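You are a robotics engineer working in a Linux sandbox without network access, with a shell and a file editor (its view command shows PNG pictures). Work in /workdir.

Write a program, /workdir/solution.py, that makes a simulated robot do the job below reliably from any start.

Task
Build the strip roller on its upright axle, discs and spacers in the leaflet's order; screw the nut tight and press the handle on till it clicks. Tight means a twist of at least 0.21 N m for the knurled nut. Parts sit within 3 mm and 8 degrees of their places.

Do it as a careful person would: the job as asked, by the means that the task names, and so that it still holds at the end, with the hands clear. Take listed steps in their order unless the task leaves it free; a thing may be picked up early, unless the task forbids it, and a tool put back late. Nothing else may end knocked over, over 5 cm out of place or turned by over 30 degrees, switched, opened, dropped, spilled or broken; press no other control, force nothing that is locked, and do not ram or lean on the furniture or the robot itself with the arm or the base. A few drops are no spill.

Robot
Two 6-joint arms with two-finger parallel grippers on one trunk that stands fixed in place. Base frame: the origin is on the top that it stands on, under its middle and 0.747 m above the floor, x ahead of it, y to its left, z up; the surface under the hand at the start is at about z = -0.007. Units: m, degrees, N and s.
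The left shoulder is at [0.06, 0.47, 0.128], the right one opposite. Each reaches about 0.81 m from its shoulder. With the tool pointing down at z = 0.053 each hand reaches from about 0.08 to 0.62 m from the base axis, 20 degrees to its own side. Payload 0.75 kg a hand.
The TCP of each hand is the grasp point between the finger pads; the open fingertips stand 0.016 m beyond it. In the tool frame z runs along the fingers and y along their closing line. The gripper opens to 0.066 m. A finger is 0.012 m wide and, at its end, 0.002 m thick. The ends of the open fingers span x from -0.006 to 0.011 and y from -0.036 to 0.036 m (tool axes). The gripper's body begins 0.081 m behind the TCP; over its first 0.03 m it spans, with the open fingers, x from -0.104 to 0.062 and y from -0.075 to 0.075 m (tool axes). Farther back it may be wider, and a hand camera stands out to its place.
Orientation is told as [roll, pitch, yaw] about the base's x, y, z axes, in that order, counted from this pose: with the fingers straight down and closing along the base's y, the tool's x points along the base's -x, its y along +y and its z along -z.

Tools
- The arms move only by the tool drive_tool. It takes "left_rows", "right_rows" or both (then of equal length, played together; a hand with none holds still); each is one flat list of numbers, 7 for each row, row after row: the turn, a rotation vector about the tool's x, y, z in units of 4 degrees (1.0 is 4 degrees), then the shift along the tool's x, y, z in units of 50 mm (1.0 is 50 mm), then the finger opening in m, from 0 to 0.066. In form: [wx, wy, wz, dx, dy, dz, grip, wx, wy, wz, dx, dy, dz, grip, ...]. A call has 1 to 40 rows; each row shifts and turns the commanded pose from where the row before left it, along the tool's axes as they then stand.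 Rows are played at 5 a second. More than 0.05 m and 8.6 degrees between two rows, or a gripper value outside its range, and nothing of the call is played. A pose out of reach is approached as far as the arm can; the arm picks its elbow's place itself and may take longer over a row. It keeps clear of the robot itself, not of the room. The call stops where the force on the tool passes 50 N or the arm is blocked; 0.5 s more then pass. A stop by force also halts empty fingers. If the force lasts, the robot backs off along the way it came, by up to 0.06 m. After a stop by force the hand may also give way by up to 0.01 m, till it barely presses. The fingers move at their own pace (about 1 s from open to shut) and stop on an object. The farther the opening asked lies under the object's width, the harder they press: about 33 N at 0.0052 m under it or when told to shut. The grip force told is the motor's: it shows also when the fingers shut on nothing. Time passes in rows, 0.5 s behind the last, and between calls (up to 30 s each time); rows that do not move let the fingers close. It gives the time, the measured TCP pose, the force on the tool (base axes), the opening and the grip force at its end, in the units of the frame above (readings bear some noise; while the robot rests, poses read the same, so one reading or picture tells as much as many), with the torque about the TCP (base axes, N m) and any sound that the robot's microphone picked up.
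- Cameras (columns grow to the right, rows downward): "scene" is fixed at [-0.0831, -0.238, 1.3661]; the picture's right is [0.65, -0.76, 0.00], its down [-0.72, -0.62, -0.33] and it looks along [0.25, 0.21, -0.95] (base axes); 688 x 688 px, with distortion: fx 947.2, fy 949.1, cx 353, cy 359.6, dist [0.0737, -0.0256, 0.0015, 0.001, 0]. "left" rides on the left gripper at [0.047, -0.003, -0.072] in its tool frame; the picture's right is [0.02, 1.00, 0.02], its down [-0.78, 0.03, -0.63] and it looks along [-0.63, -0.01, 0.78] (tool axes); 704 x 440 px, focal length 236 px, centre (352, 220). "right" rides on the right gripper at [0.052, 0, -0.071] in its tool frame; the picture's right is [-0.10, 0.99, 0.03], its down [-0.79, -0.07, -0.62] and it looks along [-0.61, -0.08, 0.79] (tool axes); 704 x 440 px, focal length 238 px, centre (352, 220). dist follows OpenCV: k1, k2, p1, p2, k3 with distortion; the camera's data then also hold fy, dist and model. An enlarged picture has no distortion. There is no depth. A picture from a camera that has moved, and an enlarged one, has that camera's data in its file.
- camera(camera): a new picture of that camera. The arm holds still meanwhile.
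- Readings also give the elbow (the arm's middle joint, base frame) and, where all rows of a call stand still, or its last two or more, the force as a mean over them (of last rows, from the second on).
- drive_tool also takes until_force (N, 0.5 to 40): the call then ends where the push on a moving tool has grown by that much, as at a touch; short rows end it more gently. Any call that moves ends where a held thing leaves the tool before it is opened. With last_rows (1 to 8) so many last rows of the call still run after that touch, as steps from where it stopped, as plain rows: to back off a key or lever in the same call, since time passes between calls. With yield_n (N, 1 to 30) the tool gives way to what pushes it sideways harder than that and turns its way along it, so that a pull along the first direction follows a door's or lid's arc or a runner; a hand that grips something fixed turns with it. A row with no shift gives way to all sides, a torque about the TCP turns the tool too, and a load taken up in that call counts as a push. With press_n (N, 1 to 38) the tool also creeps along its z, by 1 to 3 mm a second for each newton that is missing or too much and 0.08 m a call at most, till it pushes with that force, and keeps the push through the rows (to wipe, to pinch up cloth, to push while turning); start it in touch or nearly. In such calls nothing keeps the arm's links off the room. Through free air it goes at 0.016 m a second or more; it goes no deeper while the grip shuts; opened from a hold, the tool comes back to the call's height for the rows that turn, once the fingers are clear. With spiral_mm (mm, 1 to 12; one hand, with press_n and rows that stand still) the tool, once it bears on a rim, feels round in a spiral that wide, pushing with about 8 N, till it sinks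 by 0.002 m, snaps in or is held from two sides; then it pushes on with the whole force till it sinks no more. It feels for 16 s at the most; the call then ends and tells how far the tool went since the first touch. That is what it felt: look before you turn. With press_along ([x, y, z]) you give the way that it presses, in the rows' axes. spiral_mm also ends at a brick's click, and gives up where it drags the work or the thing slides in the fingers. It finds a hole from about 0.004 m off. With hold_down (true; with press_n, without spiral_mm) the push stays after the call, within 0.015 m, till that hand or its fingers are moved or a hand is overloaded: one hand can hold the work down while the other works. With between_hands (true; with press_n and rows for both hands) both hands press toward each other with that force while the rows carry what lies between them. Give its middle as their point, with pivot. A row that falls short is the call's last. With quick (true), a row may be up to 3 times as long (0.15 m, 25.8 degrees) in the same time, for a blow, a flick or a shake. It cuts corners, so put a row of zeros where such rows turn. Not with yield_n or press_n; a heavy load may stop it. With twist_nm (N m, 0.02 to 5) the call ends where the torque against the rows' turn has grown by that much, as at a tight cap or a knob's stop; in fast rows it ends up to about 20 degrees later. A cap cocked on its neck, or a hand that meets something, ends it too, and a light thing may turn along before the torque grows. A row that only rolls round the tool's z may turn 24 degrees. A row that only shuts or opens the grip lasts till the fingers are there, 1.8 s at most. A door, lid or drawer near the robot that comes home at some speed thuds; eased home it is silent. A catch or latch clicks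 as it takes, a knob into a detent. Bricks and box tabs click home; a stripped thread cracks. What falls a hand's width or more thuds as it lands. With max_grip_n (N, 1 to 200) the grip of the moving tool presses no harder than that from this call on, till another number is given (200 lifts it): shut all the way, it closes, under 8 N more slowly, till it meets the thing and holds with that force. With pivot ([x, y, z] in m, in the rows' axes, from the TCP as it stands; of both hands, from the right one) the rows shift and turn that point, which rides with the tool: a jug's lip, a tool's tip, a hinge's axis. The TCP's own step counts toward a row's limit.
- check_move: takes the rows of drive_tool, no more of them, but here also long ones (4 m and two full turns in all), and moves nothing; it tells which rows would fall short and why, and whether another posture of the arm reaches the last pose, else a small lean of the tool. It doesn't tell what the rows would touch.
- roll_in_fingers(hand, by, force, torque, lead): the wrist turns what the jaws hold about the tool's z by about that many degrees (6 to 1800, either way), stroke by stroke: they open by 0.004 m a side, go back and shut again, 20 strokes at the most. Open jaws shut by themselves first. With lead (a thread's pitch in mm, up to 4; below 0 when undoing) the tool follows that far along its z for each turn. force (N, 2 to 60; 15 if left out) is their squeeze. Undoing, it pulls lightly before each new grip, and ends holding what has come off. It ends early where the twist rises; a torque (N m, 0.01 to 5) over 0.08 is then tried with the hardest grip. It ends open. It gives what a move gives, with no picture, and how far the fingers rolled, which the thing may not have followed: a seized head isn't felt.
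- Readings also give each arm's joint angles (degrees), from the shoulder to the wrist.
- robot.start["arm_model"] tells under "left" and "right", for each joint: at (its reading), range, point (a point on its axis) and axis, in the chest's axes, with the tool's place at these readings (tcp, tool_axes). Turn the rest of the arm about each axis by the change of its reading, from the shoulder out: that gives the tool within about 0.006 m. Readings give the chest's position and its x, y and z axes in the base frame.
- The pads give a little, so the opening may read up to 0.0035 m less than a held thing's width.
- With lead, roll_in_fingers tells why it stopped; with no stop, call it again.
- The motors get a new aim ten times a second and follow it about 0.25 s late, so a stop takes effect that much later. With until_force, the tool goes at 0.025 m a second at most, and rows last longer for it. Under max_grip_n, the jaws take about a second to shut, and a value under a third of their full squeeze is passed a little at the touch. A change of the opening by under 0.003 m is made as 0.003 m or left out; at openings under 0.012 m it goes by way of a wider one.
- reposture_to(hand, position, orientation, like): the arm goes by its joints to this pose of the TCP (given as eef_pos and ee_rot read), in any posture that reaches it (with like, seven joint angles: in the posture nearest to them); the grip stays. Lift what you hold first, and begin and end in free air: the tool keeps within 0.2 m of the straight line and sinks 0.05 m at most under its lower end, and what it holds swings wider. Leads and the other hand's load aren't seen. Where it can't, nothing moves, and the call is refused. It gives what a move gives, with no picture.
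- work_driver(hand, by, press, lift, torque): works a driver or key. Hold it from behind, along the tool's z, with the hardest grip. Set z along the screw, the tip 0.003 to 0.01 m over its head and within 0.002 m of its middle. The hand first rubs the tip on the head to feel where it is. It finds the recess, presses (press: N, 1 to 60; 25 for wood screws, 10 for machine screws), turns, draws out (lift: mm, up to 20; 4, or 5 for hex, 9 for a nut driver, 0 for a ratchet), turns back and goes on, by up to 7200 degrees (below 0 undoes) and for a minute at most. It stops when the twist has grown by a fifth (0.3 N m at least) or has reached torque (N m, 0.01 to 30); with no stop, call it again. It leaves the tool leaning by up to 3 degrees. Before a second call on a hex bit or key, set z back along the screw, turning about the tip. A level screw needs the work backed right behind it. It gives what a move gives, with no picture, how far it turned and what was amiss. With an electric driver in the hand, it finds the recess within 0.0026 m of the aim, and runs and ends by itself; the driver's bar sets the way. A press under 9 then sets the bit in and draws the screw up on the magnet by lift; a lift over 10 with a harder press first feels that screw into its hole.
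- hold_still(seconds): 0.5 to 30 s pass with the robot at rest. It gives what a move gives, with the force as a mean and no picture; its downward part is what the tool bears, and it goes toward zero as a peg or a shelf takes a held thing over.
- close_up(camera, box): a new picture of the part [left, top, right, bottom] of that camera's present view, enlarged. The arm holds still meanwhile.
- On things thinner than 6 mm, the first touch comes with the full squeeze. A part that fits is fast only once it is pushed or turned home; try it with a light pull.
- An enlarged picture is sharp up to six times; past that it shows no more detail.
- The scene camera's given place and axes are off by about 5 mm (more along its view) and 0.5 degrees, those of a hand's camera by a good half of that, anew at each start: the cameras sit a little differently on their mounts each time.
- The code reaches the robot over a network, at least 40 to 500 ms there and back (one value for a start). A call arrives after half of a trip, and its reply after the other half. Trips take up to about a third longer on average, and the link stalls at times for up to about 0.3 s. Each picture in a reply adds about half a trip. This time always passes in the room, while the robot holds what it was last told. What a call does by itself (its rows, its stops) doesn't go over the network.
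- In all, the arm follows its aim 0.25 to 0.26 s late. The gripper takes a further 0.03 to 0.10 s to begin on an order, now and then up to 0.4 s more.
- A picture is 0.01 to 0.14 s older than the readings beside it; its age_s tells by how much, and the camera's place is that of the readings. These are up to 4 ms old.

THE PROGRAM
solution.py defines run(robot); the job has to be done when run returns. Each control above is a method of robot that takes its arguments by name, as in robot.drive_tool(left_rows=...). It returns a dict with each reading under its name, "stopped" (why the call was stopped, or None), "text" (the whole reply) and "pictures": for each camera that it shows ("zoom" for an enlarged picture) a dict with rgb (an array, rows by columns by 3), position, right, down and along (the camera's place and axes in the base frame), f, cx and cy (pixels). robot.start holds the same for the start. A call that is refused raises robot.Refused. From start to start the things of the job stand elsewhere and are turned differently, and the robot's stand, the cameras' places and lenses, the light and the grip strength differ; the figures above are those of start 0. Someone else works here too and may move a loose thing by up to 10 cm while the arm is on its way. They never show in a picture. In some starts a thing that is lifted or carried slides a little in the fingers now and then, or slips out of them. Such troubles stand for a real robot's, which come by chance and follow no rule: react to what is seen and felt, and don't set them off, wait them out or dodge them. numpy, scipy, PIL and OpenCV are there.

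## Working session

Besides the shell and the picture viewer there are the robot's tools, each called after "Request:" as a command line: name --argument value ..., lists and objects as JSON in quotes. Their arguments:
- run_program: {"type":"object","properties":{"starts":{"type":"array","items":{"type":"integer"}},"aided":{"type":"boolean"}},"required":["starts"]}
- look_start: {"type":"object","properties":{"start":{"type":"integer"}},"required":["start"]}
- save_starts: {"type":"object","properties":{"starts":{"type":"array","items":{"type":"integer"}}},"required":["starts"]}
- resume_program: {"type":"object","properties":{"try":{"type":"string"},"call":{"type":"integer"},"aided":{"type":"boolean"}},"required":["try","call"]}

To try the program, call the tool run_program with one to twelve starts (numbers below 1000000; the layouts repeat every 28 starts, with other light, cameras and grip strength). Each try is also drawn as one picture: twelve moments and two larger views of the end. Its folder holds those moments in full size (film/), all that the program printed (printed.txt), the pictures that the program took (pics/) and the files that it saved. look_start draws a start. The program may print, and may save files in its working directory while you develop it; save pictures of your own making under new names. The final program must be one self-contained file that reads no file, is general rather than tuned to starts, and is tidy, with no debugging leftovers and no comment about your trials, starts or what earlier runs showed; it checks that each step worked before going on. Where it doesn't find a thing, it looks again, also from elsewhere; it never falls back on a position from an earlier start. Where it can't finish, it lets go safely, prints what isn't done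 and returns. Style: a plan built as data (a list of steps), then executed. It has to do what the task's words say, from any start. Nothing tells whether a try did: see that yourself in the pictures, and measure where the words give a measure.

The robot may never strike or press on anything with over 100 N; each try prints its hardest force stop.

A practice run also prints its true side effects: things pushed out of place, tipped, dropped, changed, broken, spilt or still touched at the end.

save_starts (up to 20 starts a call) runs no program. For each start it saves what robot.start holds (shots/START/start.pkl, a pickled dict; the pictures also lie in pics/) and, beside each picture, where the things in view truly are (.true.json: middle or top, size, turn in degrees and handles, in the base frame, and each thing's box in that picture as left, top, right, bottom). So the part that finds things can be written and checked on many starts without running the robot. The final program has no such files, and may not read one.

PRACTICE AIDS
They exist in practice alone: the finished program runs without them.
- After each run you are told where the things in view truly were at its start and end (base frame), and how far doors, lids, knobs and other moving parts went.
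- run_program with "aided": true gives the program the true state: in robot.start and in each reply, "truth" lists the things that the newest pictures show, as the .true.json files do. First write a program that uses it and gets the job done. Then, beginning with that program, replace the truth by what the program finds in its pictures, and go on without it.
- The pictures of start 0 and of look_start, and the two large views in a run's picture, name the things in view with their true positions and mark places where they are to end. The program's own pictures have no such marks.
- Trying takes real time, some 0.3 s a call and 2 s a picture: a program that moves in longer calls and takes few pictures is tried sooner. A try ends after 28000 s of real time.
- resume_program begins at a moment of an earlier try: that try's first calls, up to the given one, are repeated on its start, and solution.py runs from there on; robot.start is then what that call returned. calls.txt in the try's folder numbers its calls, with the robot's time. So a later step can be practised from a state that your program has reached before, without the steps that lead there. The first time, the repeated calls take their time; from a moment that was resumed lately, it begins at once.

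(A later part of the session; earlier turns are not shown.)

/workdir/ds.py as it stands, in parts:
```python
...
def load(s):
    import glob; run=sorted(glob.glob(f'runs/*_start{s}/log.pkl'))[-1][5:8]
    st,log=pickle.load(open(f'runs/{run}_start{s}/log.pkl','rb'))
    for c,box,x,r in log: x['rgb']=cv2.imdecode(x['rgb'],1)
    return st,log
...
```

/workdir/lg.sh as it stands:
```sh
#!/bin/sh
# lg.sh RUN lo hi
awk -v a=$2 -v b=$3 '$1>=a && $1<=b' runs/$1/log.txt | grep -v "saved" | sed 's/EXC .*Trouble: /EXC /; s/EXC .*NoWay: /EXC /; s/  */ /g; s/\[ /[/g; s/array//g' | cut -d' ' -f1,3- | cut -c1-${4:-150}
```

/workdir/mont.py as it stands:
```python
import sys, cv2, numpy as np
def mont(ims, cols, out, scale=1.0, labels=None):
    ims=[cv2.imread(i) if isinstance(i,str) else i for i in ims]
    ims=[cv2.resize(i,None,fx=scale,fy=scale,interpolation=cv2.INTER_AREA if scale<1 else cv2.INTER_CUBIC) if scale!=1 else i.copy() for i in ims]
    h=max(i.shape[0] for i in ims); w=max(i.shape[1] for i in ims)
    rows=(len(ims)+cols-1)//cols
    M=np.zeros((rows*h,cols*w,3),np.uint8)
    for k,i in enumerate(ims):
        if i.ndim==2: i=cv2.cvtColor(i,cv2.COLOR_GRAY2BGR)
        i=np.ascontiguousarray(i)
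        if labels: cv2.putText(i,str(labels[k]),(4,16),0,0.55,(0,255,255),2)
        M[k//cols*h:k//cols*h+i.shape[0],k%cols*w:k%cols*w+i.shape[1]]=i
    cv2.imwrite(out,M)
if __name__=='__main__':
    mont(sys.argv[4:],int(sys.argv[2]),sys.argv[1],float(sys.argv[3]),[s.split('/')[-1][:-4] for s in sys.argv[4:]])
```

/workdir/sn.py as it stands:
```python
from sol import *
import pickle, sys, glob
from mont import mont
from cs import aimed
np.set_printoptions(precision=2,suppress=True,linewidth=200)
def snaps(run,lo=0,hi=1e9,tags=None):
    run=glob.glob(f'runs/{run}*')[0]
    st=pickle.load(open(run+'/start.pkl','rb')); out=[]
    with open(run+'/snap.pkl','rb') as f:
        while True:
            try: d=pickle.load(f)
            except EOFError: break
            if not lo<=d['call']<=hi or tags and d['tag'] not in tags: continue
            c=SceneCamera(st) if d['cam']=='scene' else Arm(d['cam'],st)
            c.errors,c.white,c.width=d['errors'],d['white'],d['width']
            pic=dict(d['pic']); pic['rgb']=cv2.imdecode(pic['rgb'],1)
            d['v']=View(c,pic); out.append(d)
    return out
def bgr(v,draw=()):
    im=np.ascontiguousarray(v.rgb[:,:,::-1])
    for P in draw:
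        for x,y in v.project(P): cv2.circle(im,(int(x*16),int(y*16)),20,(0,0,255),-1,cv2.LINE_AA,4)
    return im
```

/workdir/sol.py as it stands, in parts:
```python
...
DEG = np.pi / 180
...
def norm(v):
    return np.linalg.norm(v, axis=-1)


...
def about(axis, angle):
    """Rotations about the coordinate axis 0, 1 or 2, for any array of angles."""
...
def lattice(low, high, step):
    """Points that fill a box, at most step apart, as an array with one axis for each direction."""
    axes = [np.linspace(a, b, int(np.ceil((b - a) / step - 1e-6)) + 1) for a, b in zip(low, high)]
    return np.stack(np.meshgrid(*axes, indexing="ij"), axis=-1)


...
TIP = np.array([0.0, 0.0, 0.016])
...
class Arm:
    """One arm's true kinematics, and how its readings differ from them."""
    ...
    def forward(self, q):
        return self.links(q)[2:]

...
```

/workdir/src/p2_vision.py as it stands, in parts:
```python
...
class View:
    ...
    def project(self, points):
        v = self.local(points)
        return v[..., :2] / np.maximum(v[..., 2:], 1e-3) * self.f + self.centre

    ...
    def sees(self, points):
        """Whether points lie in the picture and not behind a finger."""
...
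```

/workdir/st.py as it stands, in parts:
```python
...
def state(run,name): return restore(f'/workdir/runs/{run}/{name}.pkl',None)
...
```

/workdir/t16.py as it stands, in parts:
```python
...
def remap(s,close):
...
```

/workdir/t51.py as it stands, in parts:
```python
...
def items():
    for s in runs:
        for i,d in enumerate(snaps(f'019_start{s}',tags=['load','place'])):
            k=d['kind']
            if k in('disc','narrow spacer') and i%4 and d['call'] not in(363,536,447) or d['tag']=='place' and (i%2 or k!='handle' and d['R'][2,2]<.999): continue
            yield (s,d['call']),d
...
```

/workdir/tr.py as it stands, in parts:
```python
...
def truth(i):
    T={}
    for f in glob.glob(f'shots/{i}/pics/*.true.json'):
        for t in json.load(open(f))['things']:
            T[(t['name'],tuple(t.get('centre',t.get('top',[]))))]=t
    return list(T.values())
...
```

```bash
cd /workdir && ./lg.sh 020_start68 255 345 200; echo; ./lg.sh 020_start68 735 850 170
```

```text
255 load [-0.3 0.2 -0.5] [0. 0. -0.] 0.86 55.4
259 axle True 2 [0.5 -0.4 0. ] [360.1 206.3 262.7] [-0.2 0.1]
261 load [0. 0. -0.] [0. 0. -0.] 0.76 55.4
266 lower [-1.7 -0.1 1.8] [2.7 -5.6 2.4] [-0. -0.1 0.3 0.3 -0.2 -0.3]
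267 load [-0. 0. 0.] [0. -0. -0.] 0.77 55.4
268 lower 103.37 [0.9 2.2 -1.2] [-0.2 -0.1 3.4] [-0.2 0.5 0.3 0.5 -0.2 -0.7]
271 seat [-0.5 1.3 0.3] 0.79 0.0
271 pick narrow spacer [336.6 327.2 5.4] left 190.0 20.0 45 13.29
273 place [0.1 -0. -0.3] 0.98
278 drive_tool ['stopped in row 3 (left hand): the force on the tool passed its limit at 51 N (the readings are from after the stop); the commanded pose is now the measured one']
278 EXC the left hand was stopped: stopped in row 3 (left hand): the force on the tool passed its limit at 51 N (the readings are from after the stop); the commanded pose is now the measured one
280 pick narrow spacer [336.7 327.2 5.1] left 340.0 10.0 45 12.03
282 place [0.1 0.2 0.1] 0.97
287 drive_tool ['stopped in row 3 (left hand): the force on the tool passed its limit at 50 N (the readings are from after the stop); the commanded pose is now the measured one']
287 EXC the left hand was stopped: stopped in row 3 (left hand): the force on the tool passed its limit at 50 N (the readings are from after the stop); the commanded pose is now the measured one
289 pick narrow spacer [336.8 327.4 5.2] left 340.0 5.0 45 10.8
291 place [-0.1 -0.1 -0. ] 0.95
296 drive_tool ['stopped in row 3 (left hand): the force on the tool passed its limit at 50 N (the readings are from after the stop); the commanded pose is now the measured one']
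296 EXC the left hand was stopped: stopped in row 3 (left hand): the force on the tool passed its limit at 50 N (the readings are from after the stop); the commanded pose is now the measured one
298 pick narrow spacer [336.7 327.3 5.2] left 190.0 20.0 45 10.29
300 place [-0. -0.1 0. ] 0.98
305 drive_tool ['stopped in row 3 (left hand): the force on the tool passed its limit at 50 N (the readings are from after the stop); the commanded pose is now the measured one']
305 EXC the left hand was stopped: stopped in row 3 (left hand): the force on the tool passed its limit at 50 N (the readings are from after the stop); the commanded pose is now the measured one
307 pick narrow spacer [336.7 327.2 5.2] left 340.0 5.0 45 8.74
309 place [-0.1 0. 0.1] 0.95
314 drive_tool ['stopped in row 3 (left hand): the force on the tool passed its limit at 50 N (the readings are from after the stop); the commanded pose is now the measured one']
314 EXC the left hand was stopped: stopped in row 3 (left hand): the force on the tool passed its limit at 50 N (the readings are from after the stop); the commanded pose is now the measured one
316 pick narrow spacer [336.6 327.3 5.3] left 300.0 15.0 45 8.0
318 place [0.1 0. -0.1] 0.93
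330 place [0.1 -0.4 0. ] 0.94
330 at [-0.6 0.4 -0.8] [7.5 -2.8 1. ]
334 load [-1.4 0.2 0.1] [0.3 0.2 0.5] 0.93 25.5
338 axle True 2 [0. -0.1 0. ] [360.1 206.3 262.8] [-0.1 -0. ]
340 load [0. -0. -0.] [0.1 0.1 -0. ] 0.95 25.5
345 lower [-1. 0.7 -0.3] [6.9 -5.1 3.7] [-0.3 -0.3 0.1 0.2 -0.1 -0.2]

738 seat [0.3 -0.3 -1.7] 0.83 0.0
741 drive_tool ['stopped in row 17 (left hand): the torque grew by the amount asked; the commanded pose is now the measured one']
744 strokes left [118.7 -201.3] 0.0
752 seat [-0. -0.8 -0.7] 0.75 0.0
769 seat [0.2 -0.6 -0. ] 0.77 0.0
771 tight 10.03 [39.8] 27.6 [4.6 -5.1 1.6] [([0.358, 0.207, 0.237], 17.0, 0)]
774 seat [0.4 -0.5 0. ] 0.82 0.0
778 tight 10.03 [39.9] 27.1 [2.1 -2.2 5. ] [([0.358, 0.207, 0.237], 14.0, 0)]
782 place [-8.9 -9. 0. ] 0.14
782 EXC the handle is no longer where it was
793 search handle [(([423.2, 320.7]), 0.6), (([283.4, 419.2]), 0.6), (([347.2, 333.9]), 0.6)] [(([132.4, 81. ]), 0.42), (([314.2, 219.3]), 0.29), (([581. , 398.4]), 0.04)
795 seek [423.2 320.7 31.5] [0. 0. 0.] [0. 0. 100.] 0.0
797 seek [283.4 419.2 31.5] [311.4 467.1 35.4] [-26.4 -5.5 96.3] 0.33
799 seek [347.2 333.9 31.5] [360.5 271.5 77.1] [-99.8 6.5 0. ] 0.68
801 found [359.3 267.6 59.7] [99.8 -6.5 0. ] 0.37
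803 seek [271.2 346. 31.5] [325.7 284.7 96.1] [-61.4 25.4 74.8] 0.73
805 found [327. 283.8 93.9] [-64.3 24.7 72.5] 0.38
807 seek [132.4 81. 31.5] [147.5 95.2 9.4] [99.2 12.9 0. ] 1.0
809 found [147.6 95.2 10.8] [99.2 12.7 0. ] 1.0
811 place [1.1 -0. -0.4] 0.99
811 bore -1 0.7
811 pick handle [148.7 95.2 10.4] left 7.61 -35.0 43 18.81
813 place [-1.3 -0.2 0.2] 1.0
817 place [0.1 0.4 0.6] 1.0
817 at [0.9 -0.3 -0.2] [-2.8 6.8 2.1]
821 load [0.3 0.2 -0.2] [0.4 1.7 -0.6] 1.0 22.5
825 axle True 2 [-0.1 -0.5 0. ] [360. 206.4 261.5] [-0.2 0.2]
827 load [0. -0.1 -0. ] [-0.1 -0.4 0.1] 1.0 22.5
830 lower [0.8 0.2 -1.1] [-0.6 -1.2 3.4] [0.1 0.5 0.2 0.3 0.3 -0.4]
831 load [0. 0. -0.] [0. 0.1 -0. ] 1.0 22.5
832 lower -13.04 [1.2 -0.6 1.9] [0. -1.2 6.6] [-0.5 0.6 0.7 0.4 0.2 -1. ]
836 seat [1.3 -0.2 3. ] 1.0 1.42
844 press left [-41.4 -14.3 93.6 0.2 65.1 -0.6] [-0.9 0.6 1. ] [6.3 -3.1 7.5]
845 drive_tool ['heard: snap']
845 push 8 [-1.2 1.2 -0.1] [-0.2 0. 0.4] [-3.5 1.7 6.8] [0.1 1.3 0.2 -0.2 1. 0.5]
848 finished 3808.94 109.45
```

```bash
cd /workdir && cat show.py | head -40; python3 show.py 020_start68:272:331:place
```

```text
"""show.py RUN:lo:hi[:tag,tag] ...  -> v/a.png"""
from sn import *
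P=[]
for a in sys.argv[1:]:
    run,lo,hi,*tags=a.split(':')
    P+=[d for d in snaps(run,int(lo),int(hi)) if (d['tag'] in tags[0] if tags else d['tag']!='scene')]
P=P[:25]
def dr(d):
    if 'kind' in d and 'R' in d: return [outline(d['v'],d['scale']*SHAPES[d['kind']].hull@d['R'].T+d['p'],60)[0]]
    if 'tip' in d: return [np.linspace(d['foot'],d['tip'],60)]
    return []
n=len(P)
mont([bgr(d['v'],dr(d)) for d in P],2 if n<5 else 3 if n<10 else 4 if n<17 else 5,'v/a.png',0.7 if n<5 else 0.55 if n<10 else 0.45 if n<17 else 0.4,['%d %s %s'%(d['call'],d['tag'],d.get('kind','')) for d in P])
```

View /workdir/v/a.png

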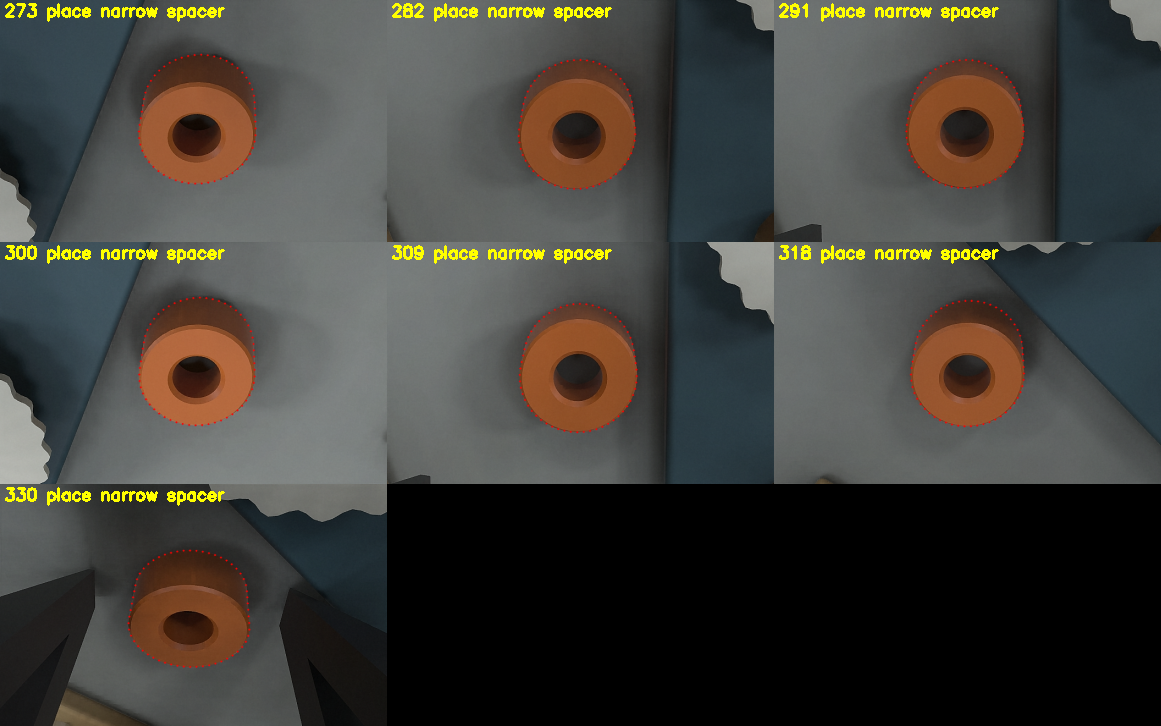

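```bash
cd /workdir && cat tr.py; python3 - <<'E'
from tr import *
import numpy as np
T=truth(12)
print([t['name'] for t in (T.values() if isinstance(T,dict) else T)] if True else 0)
for t in (T.values() if isinstance(T,dict) else T):
    if not any(k in t['name'] for k in ('disc','spacer','collar')) or 'rack' in t['name']: print({k:v for k,v in t.items() if k!='box'})
E
cat src/p4_room.py
```

```text
import json,glob,collections,pickle,numpy as np
def truth(i):
    T={}
    for f in glob.glob(f'shots/{i}/pics/*.true.json'):
        for t in json.load(open(f))['things']:
            T[(t['name'],tuple(t.get('centre',t.get('top',[]))))]=t
    return list(T.values())
if __name__=='__main__':
    A=collections.defaultdict(list)
    for i in range(28):
        T=truth(i)
        s=pickle.load(open(f'shots/{i}/start.pkl','rb'))
        print(i,dict(collections.Counter(t['name'][:6] for t in T)), s['pictures']['scene']['position'].round(2), round(s['pictures']['scene']['f']))
        for t in T: A[t['name']].append(t)
    for n,L in A.items():
        c=np.array([t['centre'] for t in L]); z=np.array([t['size'] for t in L])
        print(n,len(L),c.min(0),c.max(0),z.min(0),z.max(0),set(t['tilt'] for t in L), set(k for t in L for k in t))
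['end collar', 'fluted disc', 'wide spacer', 'fluted disc', 'narrow spacer', 'fluted disc', 'narrow spacer', 'fluted disc', 'wide spacer', 'fluted disc', 'narrow spacer', 'fluted disc', 'narrow spacer', 'fluted disc', 'end collar', 'knurled nut']
{'name': 'knurled nut', 'centre': [0.399, -0.171, 0.006], 'size': [0.029, 0.029, 0.011], 'yaw': 158.0, 'tilt': 0, 'foot_top_z': [0.0, 0.011]}


# ----------------------------------------------------------------------------- the rest of the table

def stereo_points(view, others):
    """Edge points of a picture, placed in depth by matching them in pictures taken beside it."""
    slope = np.abs(np.gradient(view.tones[..., 0], axis=1))
    keep = (slope > 0.016) & (slope >= cv2.dilate(slope, np.ones((3, 5))))
    pixels = np.argwhere(keep & ~ndimage.binary_dilation(view.fingers, iterations=3))[:, ::-1]
    pixels = pixels[::len(pixels) // 4000 + 1]
    patches = pixels[:, None] + np.mgrid[-3:4, -2:3:2].reshape(2, -1).T
    rays = view.rays(patches).astype(np.float32)
    depths = 1 / np.linspace(1 / 0.14, 1 / 0.9, 130)

    def shades(picture, u):
        values = picture.sample(u)[..., 0]
        return values - 0.8 * values.mean(axis=1, keepdims=True)

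    own = shades(view, patches)
    cost = np.array([np.max([norm(shades(other, other.project(view.c + depth * rays)) - own) for other in others], axis=0)
                     for depth in depths]) / norm(own - own.mean(axis=1, keepdims=True))
    best = cost.argmin(axis=0)
    rival = np.where(np.abs(np.arange(len(depths))[:, None] - best) > 3, cost, np.inf).min(axis=0)
    return (view.c + depths[best, None] * view.rays(pixels))[cost.min(axis=0) < 0.75 * np.minimum(rival, 1)]


def point_cloud(sweeps):
    """Surface points on which the pictures of more than one place agree."""
    sets = [stereo_points(b, [a, c]) for sweep in sweeps for a, b, c in zip(sweep, sweep[1:], sweep[2:])]
    points = np.vstack(sets)
    return without_strays(points[sum(cKDTree(own).query(points)[0] < 0.008 for own in sets) >= 2])


def without_strays(points):
    return points[cKDTree(points).query(points, k=5)[0][:, -1] < 0.025]


def is_warm(view, points):
    return colour_mask(view.sample(view.project(points)) * 1.2, "orange")


def warm_map(views, height, cell=0.002):
    """For each spot of a level plane, the share of the pictures that show it in a warm colour."""
    grid = lattice([*TABLE_LOW, height], [*TABLE_HIGH, height], cell)[:, :, 0]
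    warm, seen = np.zeros((2, *grid.shape[:2]), np.float32)
    for view in views:
        sees = view.sees(grid)
        warm += sees & is_warm(view, grid)
        seen += sees
    return grid, warm / np.maximum(seen, 1)


def find_rectangles(grid, share, depth, width, yaws, count):
    """The places and turns at which a filled rectangle matches the map best, with their scores."""
    cell = grid[1, 0, 0] - grid[0, 0, 0]
    half = int(np.hypot(depth, width) / 2 / cell) + 6
    offsets = np.dstack([*np.mgrid[-half:half + 1, -half:half + 1] * cell])
    best, turn = np.zeros((2, *share.shape))
    for yaw in yaws:
        outside = np.max(np.abs(offsets @ about(2, yaw)[:2, :2]) - [depth / 2, width / 2], axis=-1)
        inner, outer = np.clip(-outside / cell, 0, 1), np.clip(outside / cell, 0, 1) * (outside < 0.008)
        score = cv2.filter2D(share ** 2, -1, inner / inner.sum() - outer / outer.sum())
        best, turn = np.maximum(score, best), np.where(score > best, yaw, turn)
    peaks = sorted(map(tuple, np.argwhere((best == cv2.dilate(best, np.ones((25, 25)))) & (best > 0.1))),
                   key=lambda k: -best[k])
    return [(grid[k].copy(), turn[k], best[k]) for k in peaks[:count]]


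def lying(yaw):
    """The axes of a part that lies on its side, its z pointing along the heading yaw."""
    return about(2, yaw) @ about(1, np.pi / 2)


def fit_lying(views, kind, scale, p, R, reach, rise=0.001):
    return fit_part(views, kind, scale, p, R, reach, np.diag([0.01, 0.01, rise]), [0.3 * Z])


def find_handles(views, scale, table):
    """Places where the handle may lie, the likeliest first."""
    shape = SHAPES["handle"]
    grid, share = warm_map(views, table + scale * shape.radius)
    found = []
    for p, yaw, score in find_rectangles(grid, share, scale * shape.height, 2 * scale * shape.radius,
                                         np.arange(0, 180, 6) * DEG, 8):
        near = [view for view in views if view.sees(p) and is_warm(view, p[None])[0]]
        near = sorted(near, key=lambda view: view.pixel_size(p))[:6]
        if near:
            p, R, support = fit_lying(near, "handle", scale, p, lying(yaw), 0.004)
            found.append((support + 0.3 * score, p, R))
    return [(p, R) for score, p, R in sorted(found, key=lambda item: -item[0]) if score > 0.8]


def bore_darkness(view, scale, end, R):
    """How much darker the middle of one of the handle's ends is than the face around it."""
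    face, inside = (view.sample(view.project(end + scale * np.vstack([circle(r, 0, 24) for r in radii]) @ R.T))[:, 0]
                    for radii in ((0.0075, 0.009), (0.001, 0.0025, 0.0035)))
    return np.median(face) - np.percentile(inside, 25)


def changed_areas(view, earlier, height):
    """The areas of a level plane in which a picture differs from an earlier one, each as points."""
    change = view.tones - earlier.tones
    changed = norm(cv2.GaussianBlur(change - np.median(change, axis=(0, 1)), (0, 0), 1.5)) > 0.08
    labels, count = ndimage.label(cv2.blur(changed.astype(np.float32), (31, 31))[::4, ::4] > 0.3)
    return [view.on_plane(4 * np.argwhere(labels == k + 1)[:, ::-1], height) for k in range(count)]


STAND_PLATE = np.array([0.080, 0.124, 0.008])
STAND_BLOCK = np.array([0.068, 0.076, 0.052])


@dataclass
class Leaflet:
    """The leaflet's plane: its lower left corner, its axes as the reader sees them, and its width."""
    corner: np.ndarray
    right: np.ndarray
    up: np.ndarray
    width: float

    def at(self, u, v):
        """Points of the page, in units of its width."""
        return self.corner + self.width * (np.multiply.outer(u, self.right) + np.multiply.outer(v, self.up))


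def find_leaflet(cloud, stand, table):
    """The leaning page nearest to the stand."""
    points = cloud[(cloud[:, 2] > table + 0.03) & (norm((cloud - stand)[:, :2]) > 0.08)]
    near = points[norm((points - stand)[:, :2]) < 0.38]
    if len(near) < 100:
        raise Trouble("the leaflet is not to be seen")
    a, b, c = near[np.random.default_rng(0).integers(len(near), size=(3, 400))]
    normals = unit(np.cross(b - a, c - a))
    close = np.abs(normals @ near.T - np.sum(normals * a, axis=1)[:, None]) < 0.005
    page = near[close[np.argmax(close.sum(axis=1) * (norm(normals) > 0.5))]]
    middle = page.mean(axis=0)
    normal = np.linalg.svd(page - middle, full_matrices=False)[2][2]
    normal *= np.sign(normal @ (stand - middle))
    right = unit(np.cross(Z, normal))
    up = np.cross(normal, right)
    along = np.sort((points[np.abs((points - middle) @ normal) < 0.007] - middle) @ right)
    along = max(np.split(along, np.nonzero(np.diff(along) > 0.045)[0] + 1), key=len)
    left_edge, right_edge = np.percentile(along, [0.7, 99.3])
    return Leaflet(middle + left_edge * right + (table - middle[2]) / up[2] * up, right, up, right_edge - left_edge)


PAGE_HEIGHT = 0.73
SPACER_ICONS = [(0.713, 0.625), (0.95, 0.625), (0.24, 0.42), (0.477, 0.42), (0.713, 0.42), (0.95, 0.42)]


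def read_spacers(leaflet, views):
    """The spacers of the leaflet's frames 3 to 8, each None if its icon cannot be made out."""
    across, upward = np.meshgrid(np.linspace(-0.05, 0.05, 30), np.linspace(-0.04, 0.04, 24))
    spacers = []
    for u, v in SPACER_ICONS:
        patch = leaflet.at(u + across, v + upward)
        tones = [1.3 * view.sample(view.project(patch)) for view in views if view.sees(patch).all()]
        votes = {kind: sum(0.04 < colour_mask(t, SHAPES[kind].colour).mean() < 0.4 for t in tones)
                 for kind in ("narrow spacer", "wide spacer")}
        spacers.append(max(votes, key=votes.get) if max(votes.values()) > 2 * min(votes.values()) else None)
    return spacers


FLANGE_HEIGHT, SHAFT_LENGTH, THREAD_LENGTH = 0.079, 0.146, 0.032
FLANGE_RADIUS, SHAFT_RADIUS, THREAD_RADIUS = 0.015, 0.005, 0.0038


class Axle:
    """The line from the middle of the axle's flange to its tip, and the parts stacked on it."""

    def __init__(self, stand, yaw, scale):
        self.stand, self.yaw, self.scale = stand, yaw, scale
        self.length = scale * (SHAFT_LENGTH + THREAD_LENGTH)
        self.foot = stand + scale * FLANGE_HEIGHT * Z
        self.tip = self.foot + self.length * Z
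        self.stack = []
        self.gap = 0.0  # how far the topmost part stands above its seat

    @property
    def up(self):
        return unit(self.tip - self.foot)

    @property
    def axes(self):
        return swing(Z, self.up) @ about(2, self.yaw)

    @property
    def levels(self):
        """The heights over the flange at which the parts meet."""
        levels = np.cumsum([0.0] + [self.scale * SHAPES[kind].height for kind in self.stack])
        return np.r_[levels[:-1], levels[-1] + self.gap]

    @property
    def top(self):
        return self.foot + self.levels[-1] * self.up

    def fit(self, views, reach):
        """Moves the line sideways to where the pictures show it; gives the share of edges found."""
        shoulder, filled = self.scale * SHAFT_LENGTH, self.levels[-1]
        rods = [(self.scale * SHAFT_RADIUS, filled + 0.004, shoulder - 0.004),
                (self.scale * THREAD_RADIUS, max(shoulder, filled) + 0.004, self.length - 0.004)]

        def placed(points, x):
            share = points[:, 2:] / self.length
            foot, tip = self.foot + np.r_[x[:2] + x[2:4], 0], self.tip + np.r_[x[:2], 0]
            return points * [1, 1, 0] * (1 + x[4]) + foot * (1 - share) + tip * share

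        def model(view, x):
            side, pieces = unit(np.cross(self.tip - view.c, Z)), []
            for k, (radius, low, high) in itertools.product((-1, 1), rods):
                if high > low + 0.005:
                    line = box_points(low * Z, high * Z, 0.001) + k * radius * side
                    pieces.append((line, segment(view, *placed(line[[0, -1]], x), len(line))[1]))
            body, normals = map(np.vstack, zip(*pieces))
            keep = view.sees(placed(body, x)) | (body[:, 2] > shoulder)
            return lambda y: placed(body[keep], y), normals[keep]

        x, support = fit_edges(views, model, [reach, reach] + [0.0003 if self.stack else 0.002] * 2 + [0.03], reach)
        if support > 0.5:
            self.foot, self.tip = placed(np.outer([0, self.length], Z), x)
        return support

    def points(self):
        """Points on the axle and on what it carries."""
        rods = [(self.scale * SHAFT_RADIUS, 0.0, self.length), (0.018, -0.025, 0.0)]
        rods += [(self.scale * SHAPES[kind].radius * (1.3 if SHAPES[kind].square else 1.0), low, high)
                 for kind, low, high in zip(self.stack, self.levels, self.levels[1:])]
        return np.vstack([circle(radius, 0.0, int(900 * radius) + 2) + self.foot + height * self.up
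                          for radius, low, high in rods for height in lattice([low], [high], 0.006)])

    def stand_points(self):
        boxes = [box_points(size * [-0.5, -0.5, 0], size * [0.5, 0.5, 1], 0.006) for size in (STAND_PLATE, STAND_BLOCK)]
        return np.vstack(boxes) @ about(2, self.yaw).T + self.stand
```

```bash
cd /workdir && cat st.py; grep -n "peg" src/p2_vision.py src/p3_map.py | head -30; grep -n "def has_peg" -A12 src/p*.py | head -30;  grep -n "def colour_mask" -A14 src/p2*.py
```

```text
"""load saved job states offline: from st import *; w=state('018_start32','s0')"""
import os,sys,pickle,time,types,glob,numpy as np
os.chdir('/workdir/dry')
m=types.ModuleType('drymod'); sys.modules['drymod']=m; G=m.__dict__
exec(compile(''.join(open(f).read() for f in sorted(glob.glob('/workdir/src/p*.py'))+['/workdir/dbg.py']),'solution.py','exec'),G); globals().update({k:v for k,v in G.items() if not k.startswith('__')})
os.chdir('/workdir')
G['snap']=lambda *a,**k:None; G['save']=lambda *a:None; G['moved']=lambda *a:None; G['LOG']=sys.stdout
from mont import mont
def state(run,name): return restore(f'/workdir/runs/{run}/{name}.pkl',None)
def bgr(v,draw=()):
    im=np.ascontiguousarray(v.rgb[:,:,::-1])
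    for P in draw:
        for x,y in np.clip(v.project(P),-9,2000): cv2.circle(im,(int(x*16),int(y*16)),12,(0,0,255),-1,cv2.LINE_AA,4)
    return im
def snaps(run,lo=0,hi=1e9,tags=None):
    st=pickle.load(open(f'runs/{run}/start.pkl','rb'))
    with open(f'runs/{run}/snap.pkl','rb') as f:
        while True:
            try: d=pickle.load(f)
            except EOFError: break
            if not lo<=d['call']<=hi or tags and d['tag'] not in tags: continue
            c=SceneCamera(st) if d['cam']=='scene' else Arm(d['cam'],st)
            c.errors,c.white,c.width=d['errors'],d['white'],d['width']
            pic=dict(d['pic']); pic['rgb']=cv2.imdecode(pic['rgb'],1)
            d['v']=View(c,pic); yield d
src/p3_map.py:15:    on_peg: bool = False
src/p3_map.py:42:    def rest_height(self, kind, on_peg=False):
src/p3_map.py:43:        return self.table + self.scale * (SHAPES[kind].height / 2 + PEG_SEAT * on_peg)
src/p3_map.py:89:        """Finds upright parts, given as (kind, on a peg), anywhere in a picture."""
src/p3_map.py:91:        wanted = [(kind, s, self.rest_height(kind, peg) + SHAPES[kind].height / 2)
src/p3_map.py:92:                  for kind, peg in places for s in (scales if peg else [self.scale])]
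src/p3_map.py:98:            peg = guess[2] > self.rest_height(kind) + PEG_SEAT / 2
src/p3_map.py:99:            if kind == "disc" and peg != has_peg(view, guess):
src/p3_map.py:104:            place = view.on_plane(view.project(p), self.rest_height(kind, peg))
src/p3_map.py:107:            part = known[0] if known else Part(kind, place, on_peg=peg)
src/p3_map.py:133:        lifts = np.array([SHAPES[part.kind].height / 2 + PEG_SEAT * part.on_peg for part in parts])
src/p3_map.py:175:def has_peg(view, p):
src/p3_map.py:175:def has_peg(view, p):
src/p3_map.py-176-    spots = np.vstack([circle(0.002, z, 8) for z in (0.002, 0.005)]) + p
src/p3_map.py-177-    return colour_mask(view.sample(view.project(spots)) * 1.5, "orange").mean() > 0.4
src/p3_map.py-178-
153:def colour_mask(tones, colour):
154-    red, yellow = tones[..., 1], tones[..., 2]
155-    strength, hue = np.hypot(red, yellow), np.degrees(np.arctan2(yellow, red))
156-    if colour == "plain":
157-        return strength < 0.22
158-    if colour == "green":
159-        return (strength > 0.3) & (red < -0.25) & (yellow > 0.35 * red)
160-    return (strength > 0.3) & (hue > 15) & (hue < 105)
161-
162-
163-def blobs(view, colour):
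164-    """Connected patches of one colour family, each as an array of pixels."""
165-    labels, _ = ndimage.label(colour_mask(view.tones, colour))
166-    for index, where in enumerate(ndimage.find_objects(labels), 1):
167-        rows, columns = np.nonzero(labels[where] == index)
```

```bash
cd /workdir && export OMP_NUM_THREADS=1 OPENBLAS_NUM_THREADS=1 && cat > t52.py <<'E'
from st import *
ims=[];lab=[]
for run in ['019_start%d'%i for i in range(56,68)]+['020_start68','020_start69']:
    w=state(run,'s0')
    P=np.array([p.p for p in w.map.parts if p.on_peg])
    d=(P[:,None]-P).reshape(-1,3); d=d[(norm(d)>0.04)&(norm(d)<0.09)]
    yaw=np.angle(np.sum((d[:,0]+1j*d[:,1])**4))/4; pitch=norm(d).mean()
    A=about(2,yaw); L=P@A; mid=(L.min(0)+L.max(0))/2
    print(run,round(w.map.scale,3),round(pitch*1e3,1),round(yaw/DEG,1),np.round((L-mid)[:,:2]/pitch).astype(int).tolist())
    c=A@mid; c[2]=w.map.table+0.008
    grid=lattice([-0.16,-0.16,0],[0.16,0.16,0],0.001)[::-1,::-1,0]@A.T+c
    st=[]
    for v in w.views:
        s=v.sees(grid)
        if s.mean()>0.5:
            u=v.project(grid).astype(np.float32)
            im=cv2.remap(v.rgb,u[...,0],u[...,1],1).astype(np.float32); im[~s]=np.nan; st.append(im)
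        v.__dict__.pop('tones',None); v.__dict__.pop('fingers',None)
    ims.append(np.ascontiguousarray(np.nan_to_num(np.nanmedian(st,axis=0)).astype(np.uint8)[:,:,::-1])); lab.append(run[-2:])
pickle.dump(ims,open('t52.pkl','wb'))
cv2.imwrite('v/a.png',np.vstack([np.hstack((ims+[ims[0]*0])[k:k+5]) for k in (0,5,10)]))
E
python3 t52.py 2>&1 | grep -v Warn
```

```text
019_start56 1.02 77.6 -11.4 [[0, 1], [-1, 1], [-1, -1], [-1, 0], [0, -1], [0, 0], [1, -1]]
019_start57 0.992 75.7 1.5 [[-1, 1], [-1, 0], [-1, -1], [0, 0], [0, -1], [1, -1], [0, 1]]
019_start58 0.939 72.3 -0.0 [[-1, -1], [-1, 1], [0, -1], [0, 0], [-1, 0], [0, 1], [1, -1]]
019_start59 0.932 71.2 -6.9 [[0, -1], [-1, 0], [-1, 1], [1, -1], [0, 0], [-1, -1], [0, 1]]
019_start60 0.94 72.7 -1.4 [[-1, -1], [1, -1], [0, -1], [0, 0], [-1, 1], [-1, 0], [0, 1]]
019_start61 0.991 76.0 11.5 [[-1, 0], [1, -1], [0, 0], [-1, 1], [0, -1], [0, 1], [-1, -1]]
019_start62 1.021 79.3 -1.2 [[-1, 1], [-1, 0], [0, 1], [0, 0], [1, -1], [-1, -1], [0, -1]]
019_start63 0.934 71.7 2.6 [[0, 1], [0, 0], [-1, 0], [-1, 1], [1, -1], [0, -1], [-1, -1]]
019_start64 1.026 79.3 3.6 [[-1, 1], [0, 1], [1, -1], [-1, -1], [0, 0], [-1, 0], [0, -1]]
019_start65 1.019 77.9 11.5 [[0, -1], [1, -1], [0, 0], [-1, -1], [-1, 0], [0, 1], [-1, 1]]
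019_start66 1.062 81.3 11.0 [[1, -1], [0, 0], [0, -1], [-1, 0], [-1, -1], [0, 1], [-1, 1]]
019_start67 1.045 79.8 -11.2 [[0, 1], [-1, 0], [-1, 1], [0, 0], [-1, -1], [0, -1], [1, -1]]
020_start68 1.028 79.0 -9.6 [[-1, 0], [0, 1], [-1, -1], [0, 0], [0, -1], [1, -1], [-1, 1]]
020_start69 1.01 76.8 -1.8 [[-1, -1], [-1, 0], [0, 0], [0, 1], [-1, 1], [0, -1], [1, -1]]
```

View /workdir/v/a.png

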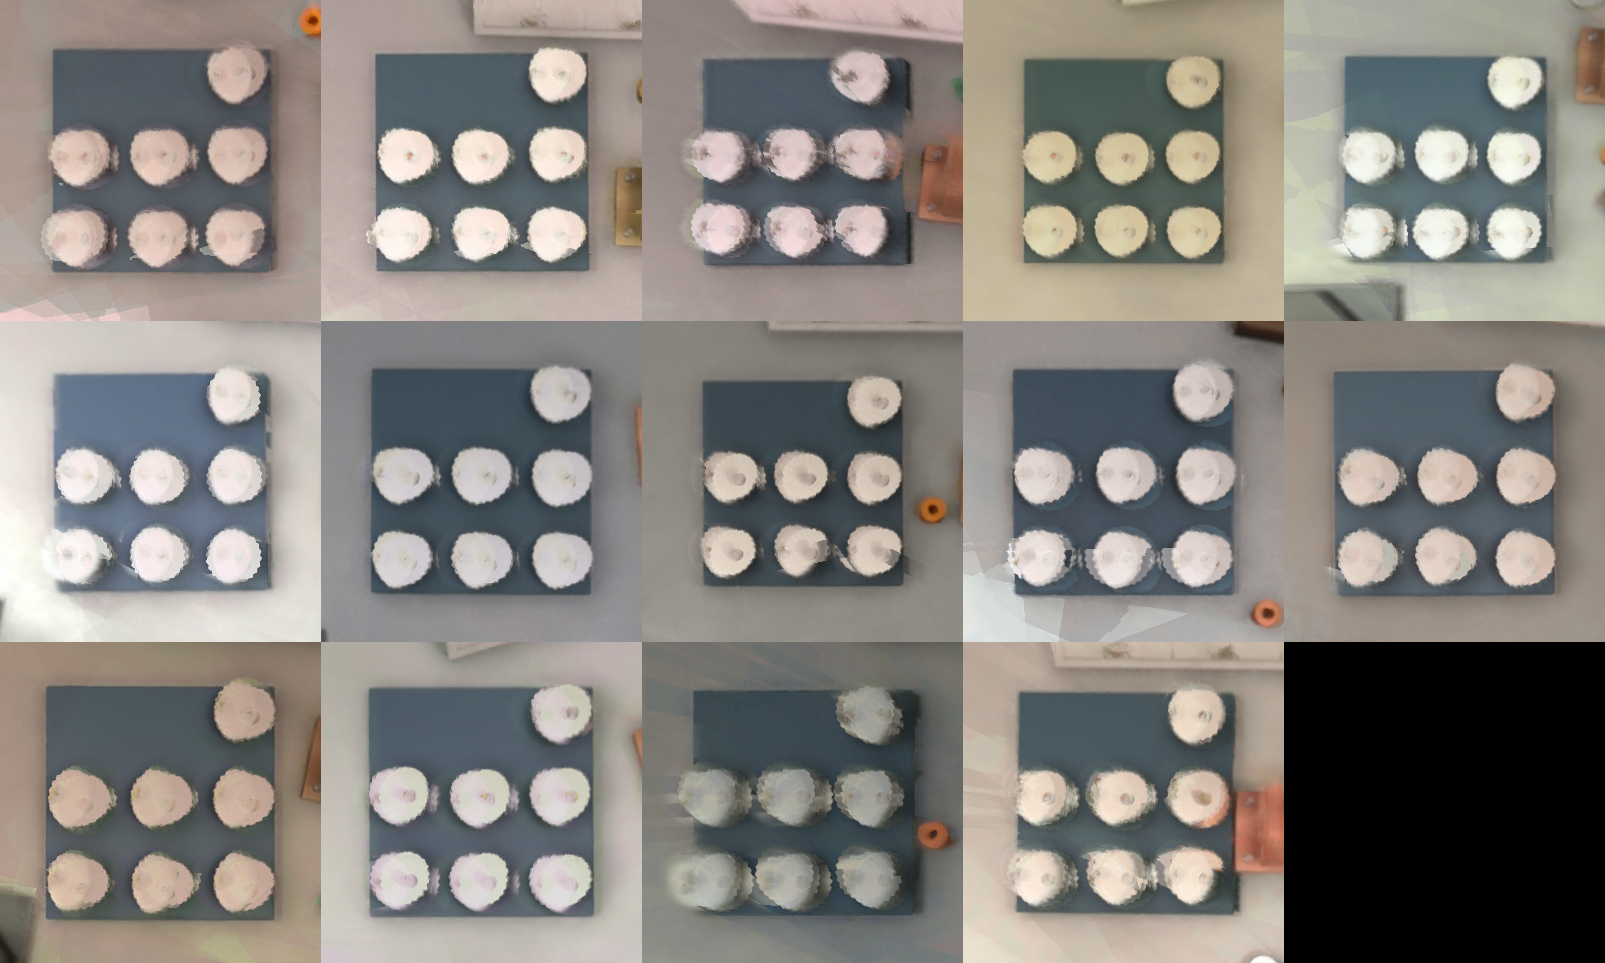

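```bash
cd /workdir && export OMP_NUM_THREADS=1 OPENBLAS_NUM_THREADS=1 && cat > t53.py <<'E'
from st import *
def moves(run):
    with open(f'runs/{run}/moves.pkl','rb') as f:
        while True:
            try: yield pickle.load(f)
            except EOFError: return
F=[]
for run in ['019_start%d'%i for i in range(56,68)]+['020_start68','020_start69']:
    st=pickle.load(open(f'runs/{run}/start.pkl','rb')); arms={n:Arm(n,st) for n in('left','right')}
    n=0
    for k,(name,path,aims,q,b,a,touch,err) in enumerate(moves(run)):
        A=arms[name]; p,R=A.forward(q); t=A.forward(path[-1])[0]
        if not touch:
            F.append(np.r_[a[0],norm(a[0]),(p-t)*1e3, run=='020_start68' and norm(p[:2]-[0.336,0.327])<0.02 and p[2]<0.04])
            if F[-1][-1] and n<10 or norm(a[0])>24 and not F[-1][-1]: n+=1; print(run,k,(p+R@TIP)*1e3,(p-t)*1e3,a[0])
F=np.array(F); F=F[F[:,-1]==0]
print(len(F)); print(np.percentile(F,[0.1,1,50,99,99.9,100],axis=0))
E
python3 t53.py 2>&1 | tail -40
```

```text
020_start68 138 [331.3 325.1  18. ] [-0.9 -1.2  0.3] [ 0.6 -0.1  3.4]
020_start68 139 [332.3 327.   10.4] [0.1 0.6 4.1] [-2.7  0.7 15.3]
020_start68 140 [332.5 326.7  10.1] [0.3 0.4 6.8] [-5.2  4.6 28.4]
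020_start68 141 [332.6 326.4   9.5] [0.4 0.  6.3] [-6.6  3.3 40.6]
020_start68 144 [339.  326.8  12.8] [-1.4  0.7 -3.5] [-1.3 -0.8  2.3]
020_start68 145 [341.2 325.7   8.7] [ 0.7 -0.2  3.7] [-3.9  2.9 13.4]
020_start68 146 [343.5 324.8   8.6] [ 2.7 -1.2  6.5] [-6.5  3.1 31.7]
020_start68 147 [343.7 324.7   8.5] [ 2.9 -1.2  6.4] [-13.7   5.2  39.4]
020_start68 150 [341.  326.3  14.7] [ 1.   0.1 -1. ] [1.6 1.7 3.7]
020_start68 151 [339.4 325.4   7.8] [-0.7 -0.7  3.4] [-1.9  1.6 15.7]
5550
[[-15.8 -19.3  -8.8   1.4  -5.3  -4.4 -10.7   0. ]
 [-13.  -15.   -7.9   2.1  -3.3  -2.7  -6.6   0. ]
 [  0.6  -0.2   1.2   7.4  -0.1   0.    0.    0. ]
 [ 10.1  15.4   7.   19.    2.9   3.    7.1   0. ]
 [ 14.7  18.7   9.9  21.4   4.6   4.4  10.7   0. ]
 [ 16.5  20.8  23.   23.1  12.3   5.9  44.1   0. ]]
```

```bash
cd /workdir && export OMP_NUM_THREADS=1 OPENBLAS_NUM_THREADS=1 && sed -i 's/if F\[-1\]\[-1\] and n<10 or norm(a\[0\])>24 and not/if a[0][2]>10.5 and not/' t53.py && python3 t53.py 2>&1 | head -12; grep -n "Part\b" -A22 src/p3_map.py | sed -n 1,50p
```

```text
019_start66 331 [421.5  71.5   3.6] [ 0.7 -0.3  3.3] [ 5.5 -2.7 11.7]
019_start66 332 [421.4  71.5   3.5] [ 0.6 -0.3  3.2] [ 0.9  1.5 13.6]
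019_start66 333 [421.5  71.4   3.6] [ 0.6 -0.5  3.3] [ 6.6 -2.3 18.7]
019_start66 334 [421.3  71.3   3.6] [ 0.4 -0.7  3.4] [-0.3  1.9 16.9]
019_start66 335 [421.4  71.4   3.4] [ 0.6 -0.5  3.1] [-6.8  6.  18.2]
019_start66 336 [421.3  71.2   3.3] [ 0.5 -0.7  3. ] [ 0.7  1.4 23. ]
5550
[[-15.8 -19.3  -8.8   1.4  -5.3  -4.4 -10.7   0. ]
 [-13.  -15.   -7.9   2.1  -3.3  -2.7  -6.6   0. ]
 [  0.6  -0.2   1.2   7.4  -0.1   0.    0.    0. ]
 [ 10.1  15.4   7.   19.    2.9   3.    7.1   0. ]
 [ 14.7  18.7   9.9  21.4   4.6   4.4  10.7   0. ]
10:class Part:
11-    """A part at rest in one place; once it moves it becomes a new one."""
12-    kind: str
13-    p: np.ndarray
14-    R: np.ndarray = field(default_factory=lambda: np.eye(3))
15-    on_peg: bool = False
16-    there: bool = True
17-    hues: list = field(default_factory=list)
18-
19-    @property
20-    def upright(self):
21-        return self.R[2, 2] > 0.7
22-
23-    @property
24-    def hue(self):
25-        return np.percentile(self.hues, 30)
26-
27-    def points(self, scale):
28-        return scale * SHAPES[self.kind].surface @ self.R.T + self.p
29-
30-
31-class Map:
32-    """The parts on the table and the cameras' errors, adjusted together to all sightings."""
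--
107:            part = known[0] if known else Part(kind, place, on_peg=peg)
108-            if not known:
109-                self.parts.append(part)
110-            self.record(view, part, p, kind)
111-            found.append(part)
112-        return found
113-
114-    def sort_out(self):
115-        """Drops false finds beyond the kit's numbers, and tells the nut from the narrow spacers."""
116-        for kinds in (["disc"], ["wide spacer"], ["collar"], LOOK_ALIKES):
117-            parts = sorted((part for part in self.parts if part.kind in kinds), key=self.times_seen, reverse=True)
118-            for k, part in enumerate(parts):
119-                if k >= sum(KIT[kind] for kind in kinds) or self.times_seen(part) < 3:
120-                    self.parts.remove(part)
121-        alike = sorted((part for part in self.parts if part.kind in LOOK_ALIKES), key=lambda part: part.hue)
122-        for part in alike:
123-            part.kind = "narrow spacer"
124-        if len(alike) > 1 and alike[-1].hue > alike[-2].hue + 0.1 or len(alike) == sum(map(KIT.get, LOOK_ALIKES)):
125-            alike[-1].kind = "nut"
126-
127-    def adjust(self):
128-        """Solves for the cameras' errors, the table's height, the kit's size and the places."""
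129-        parts = [part for part in self.parts if self.times_seen(part)]
```

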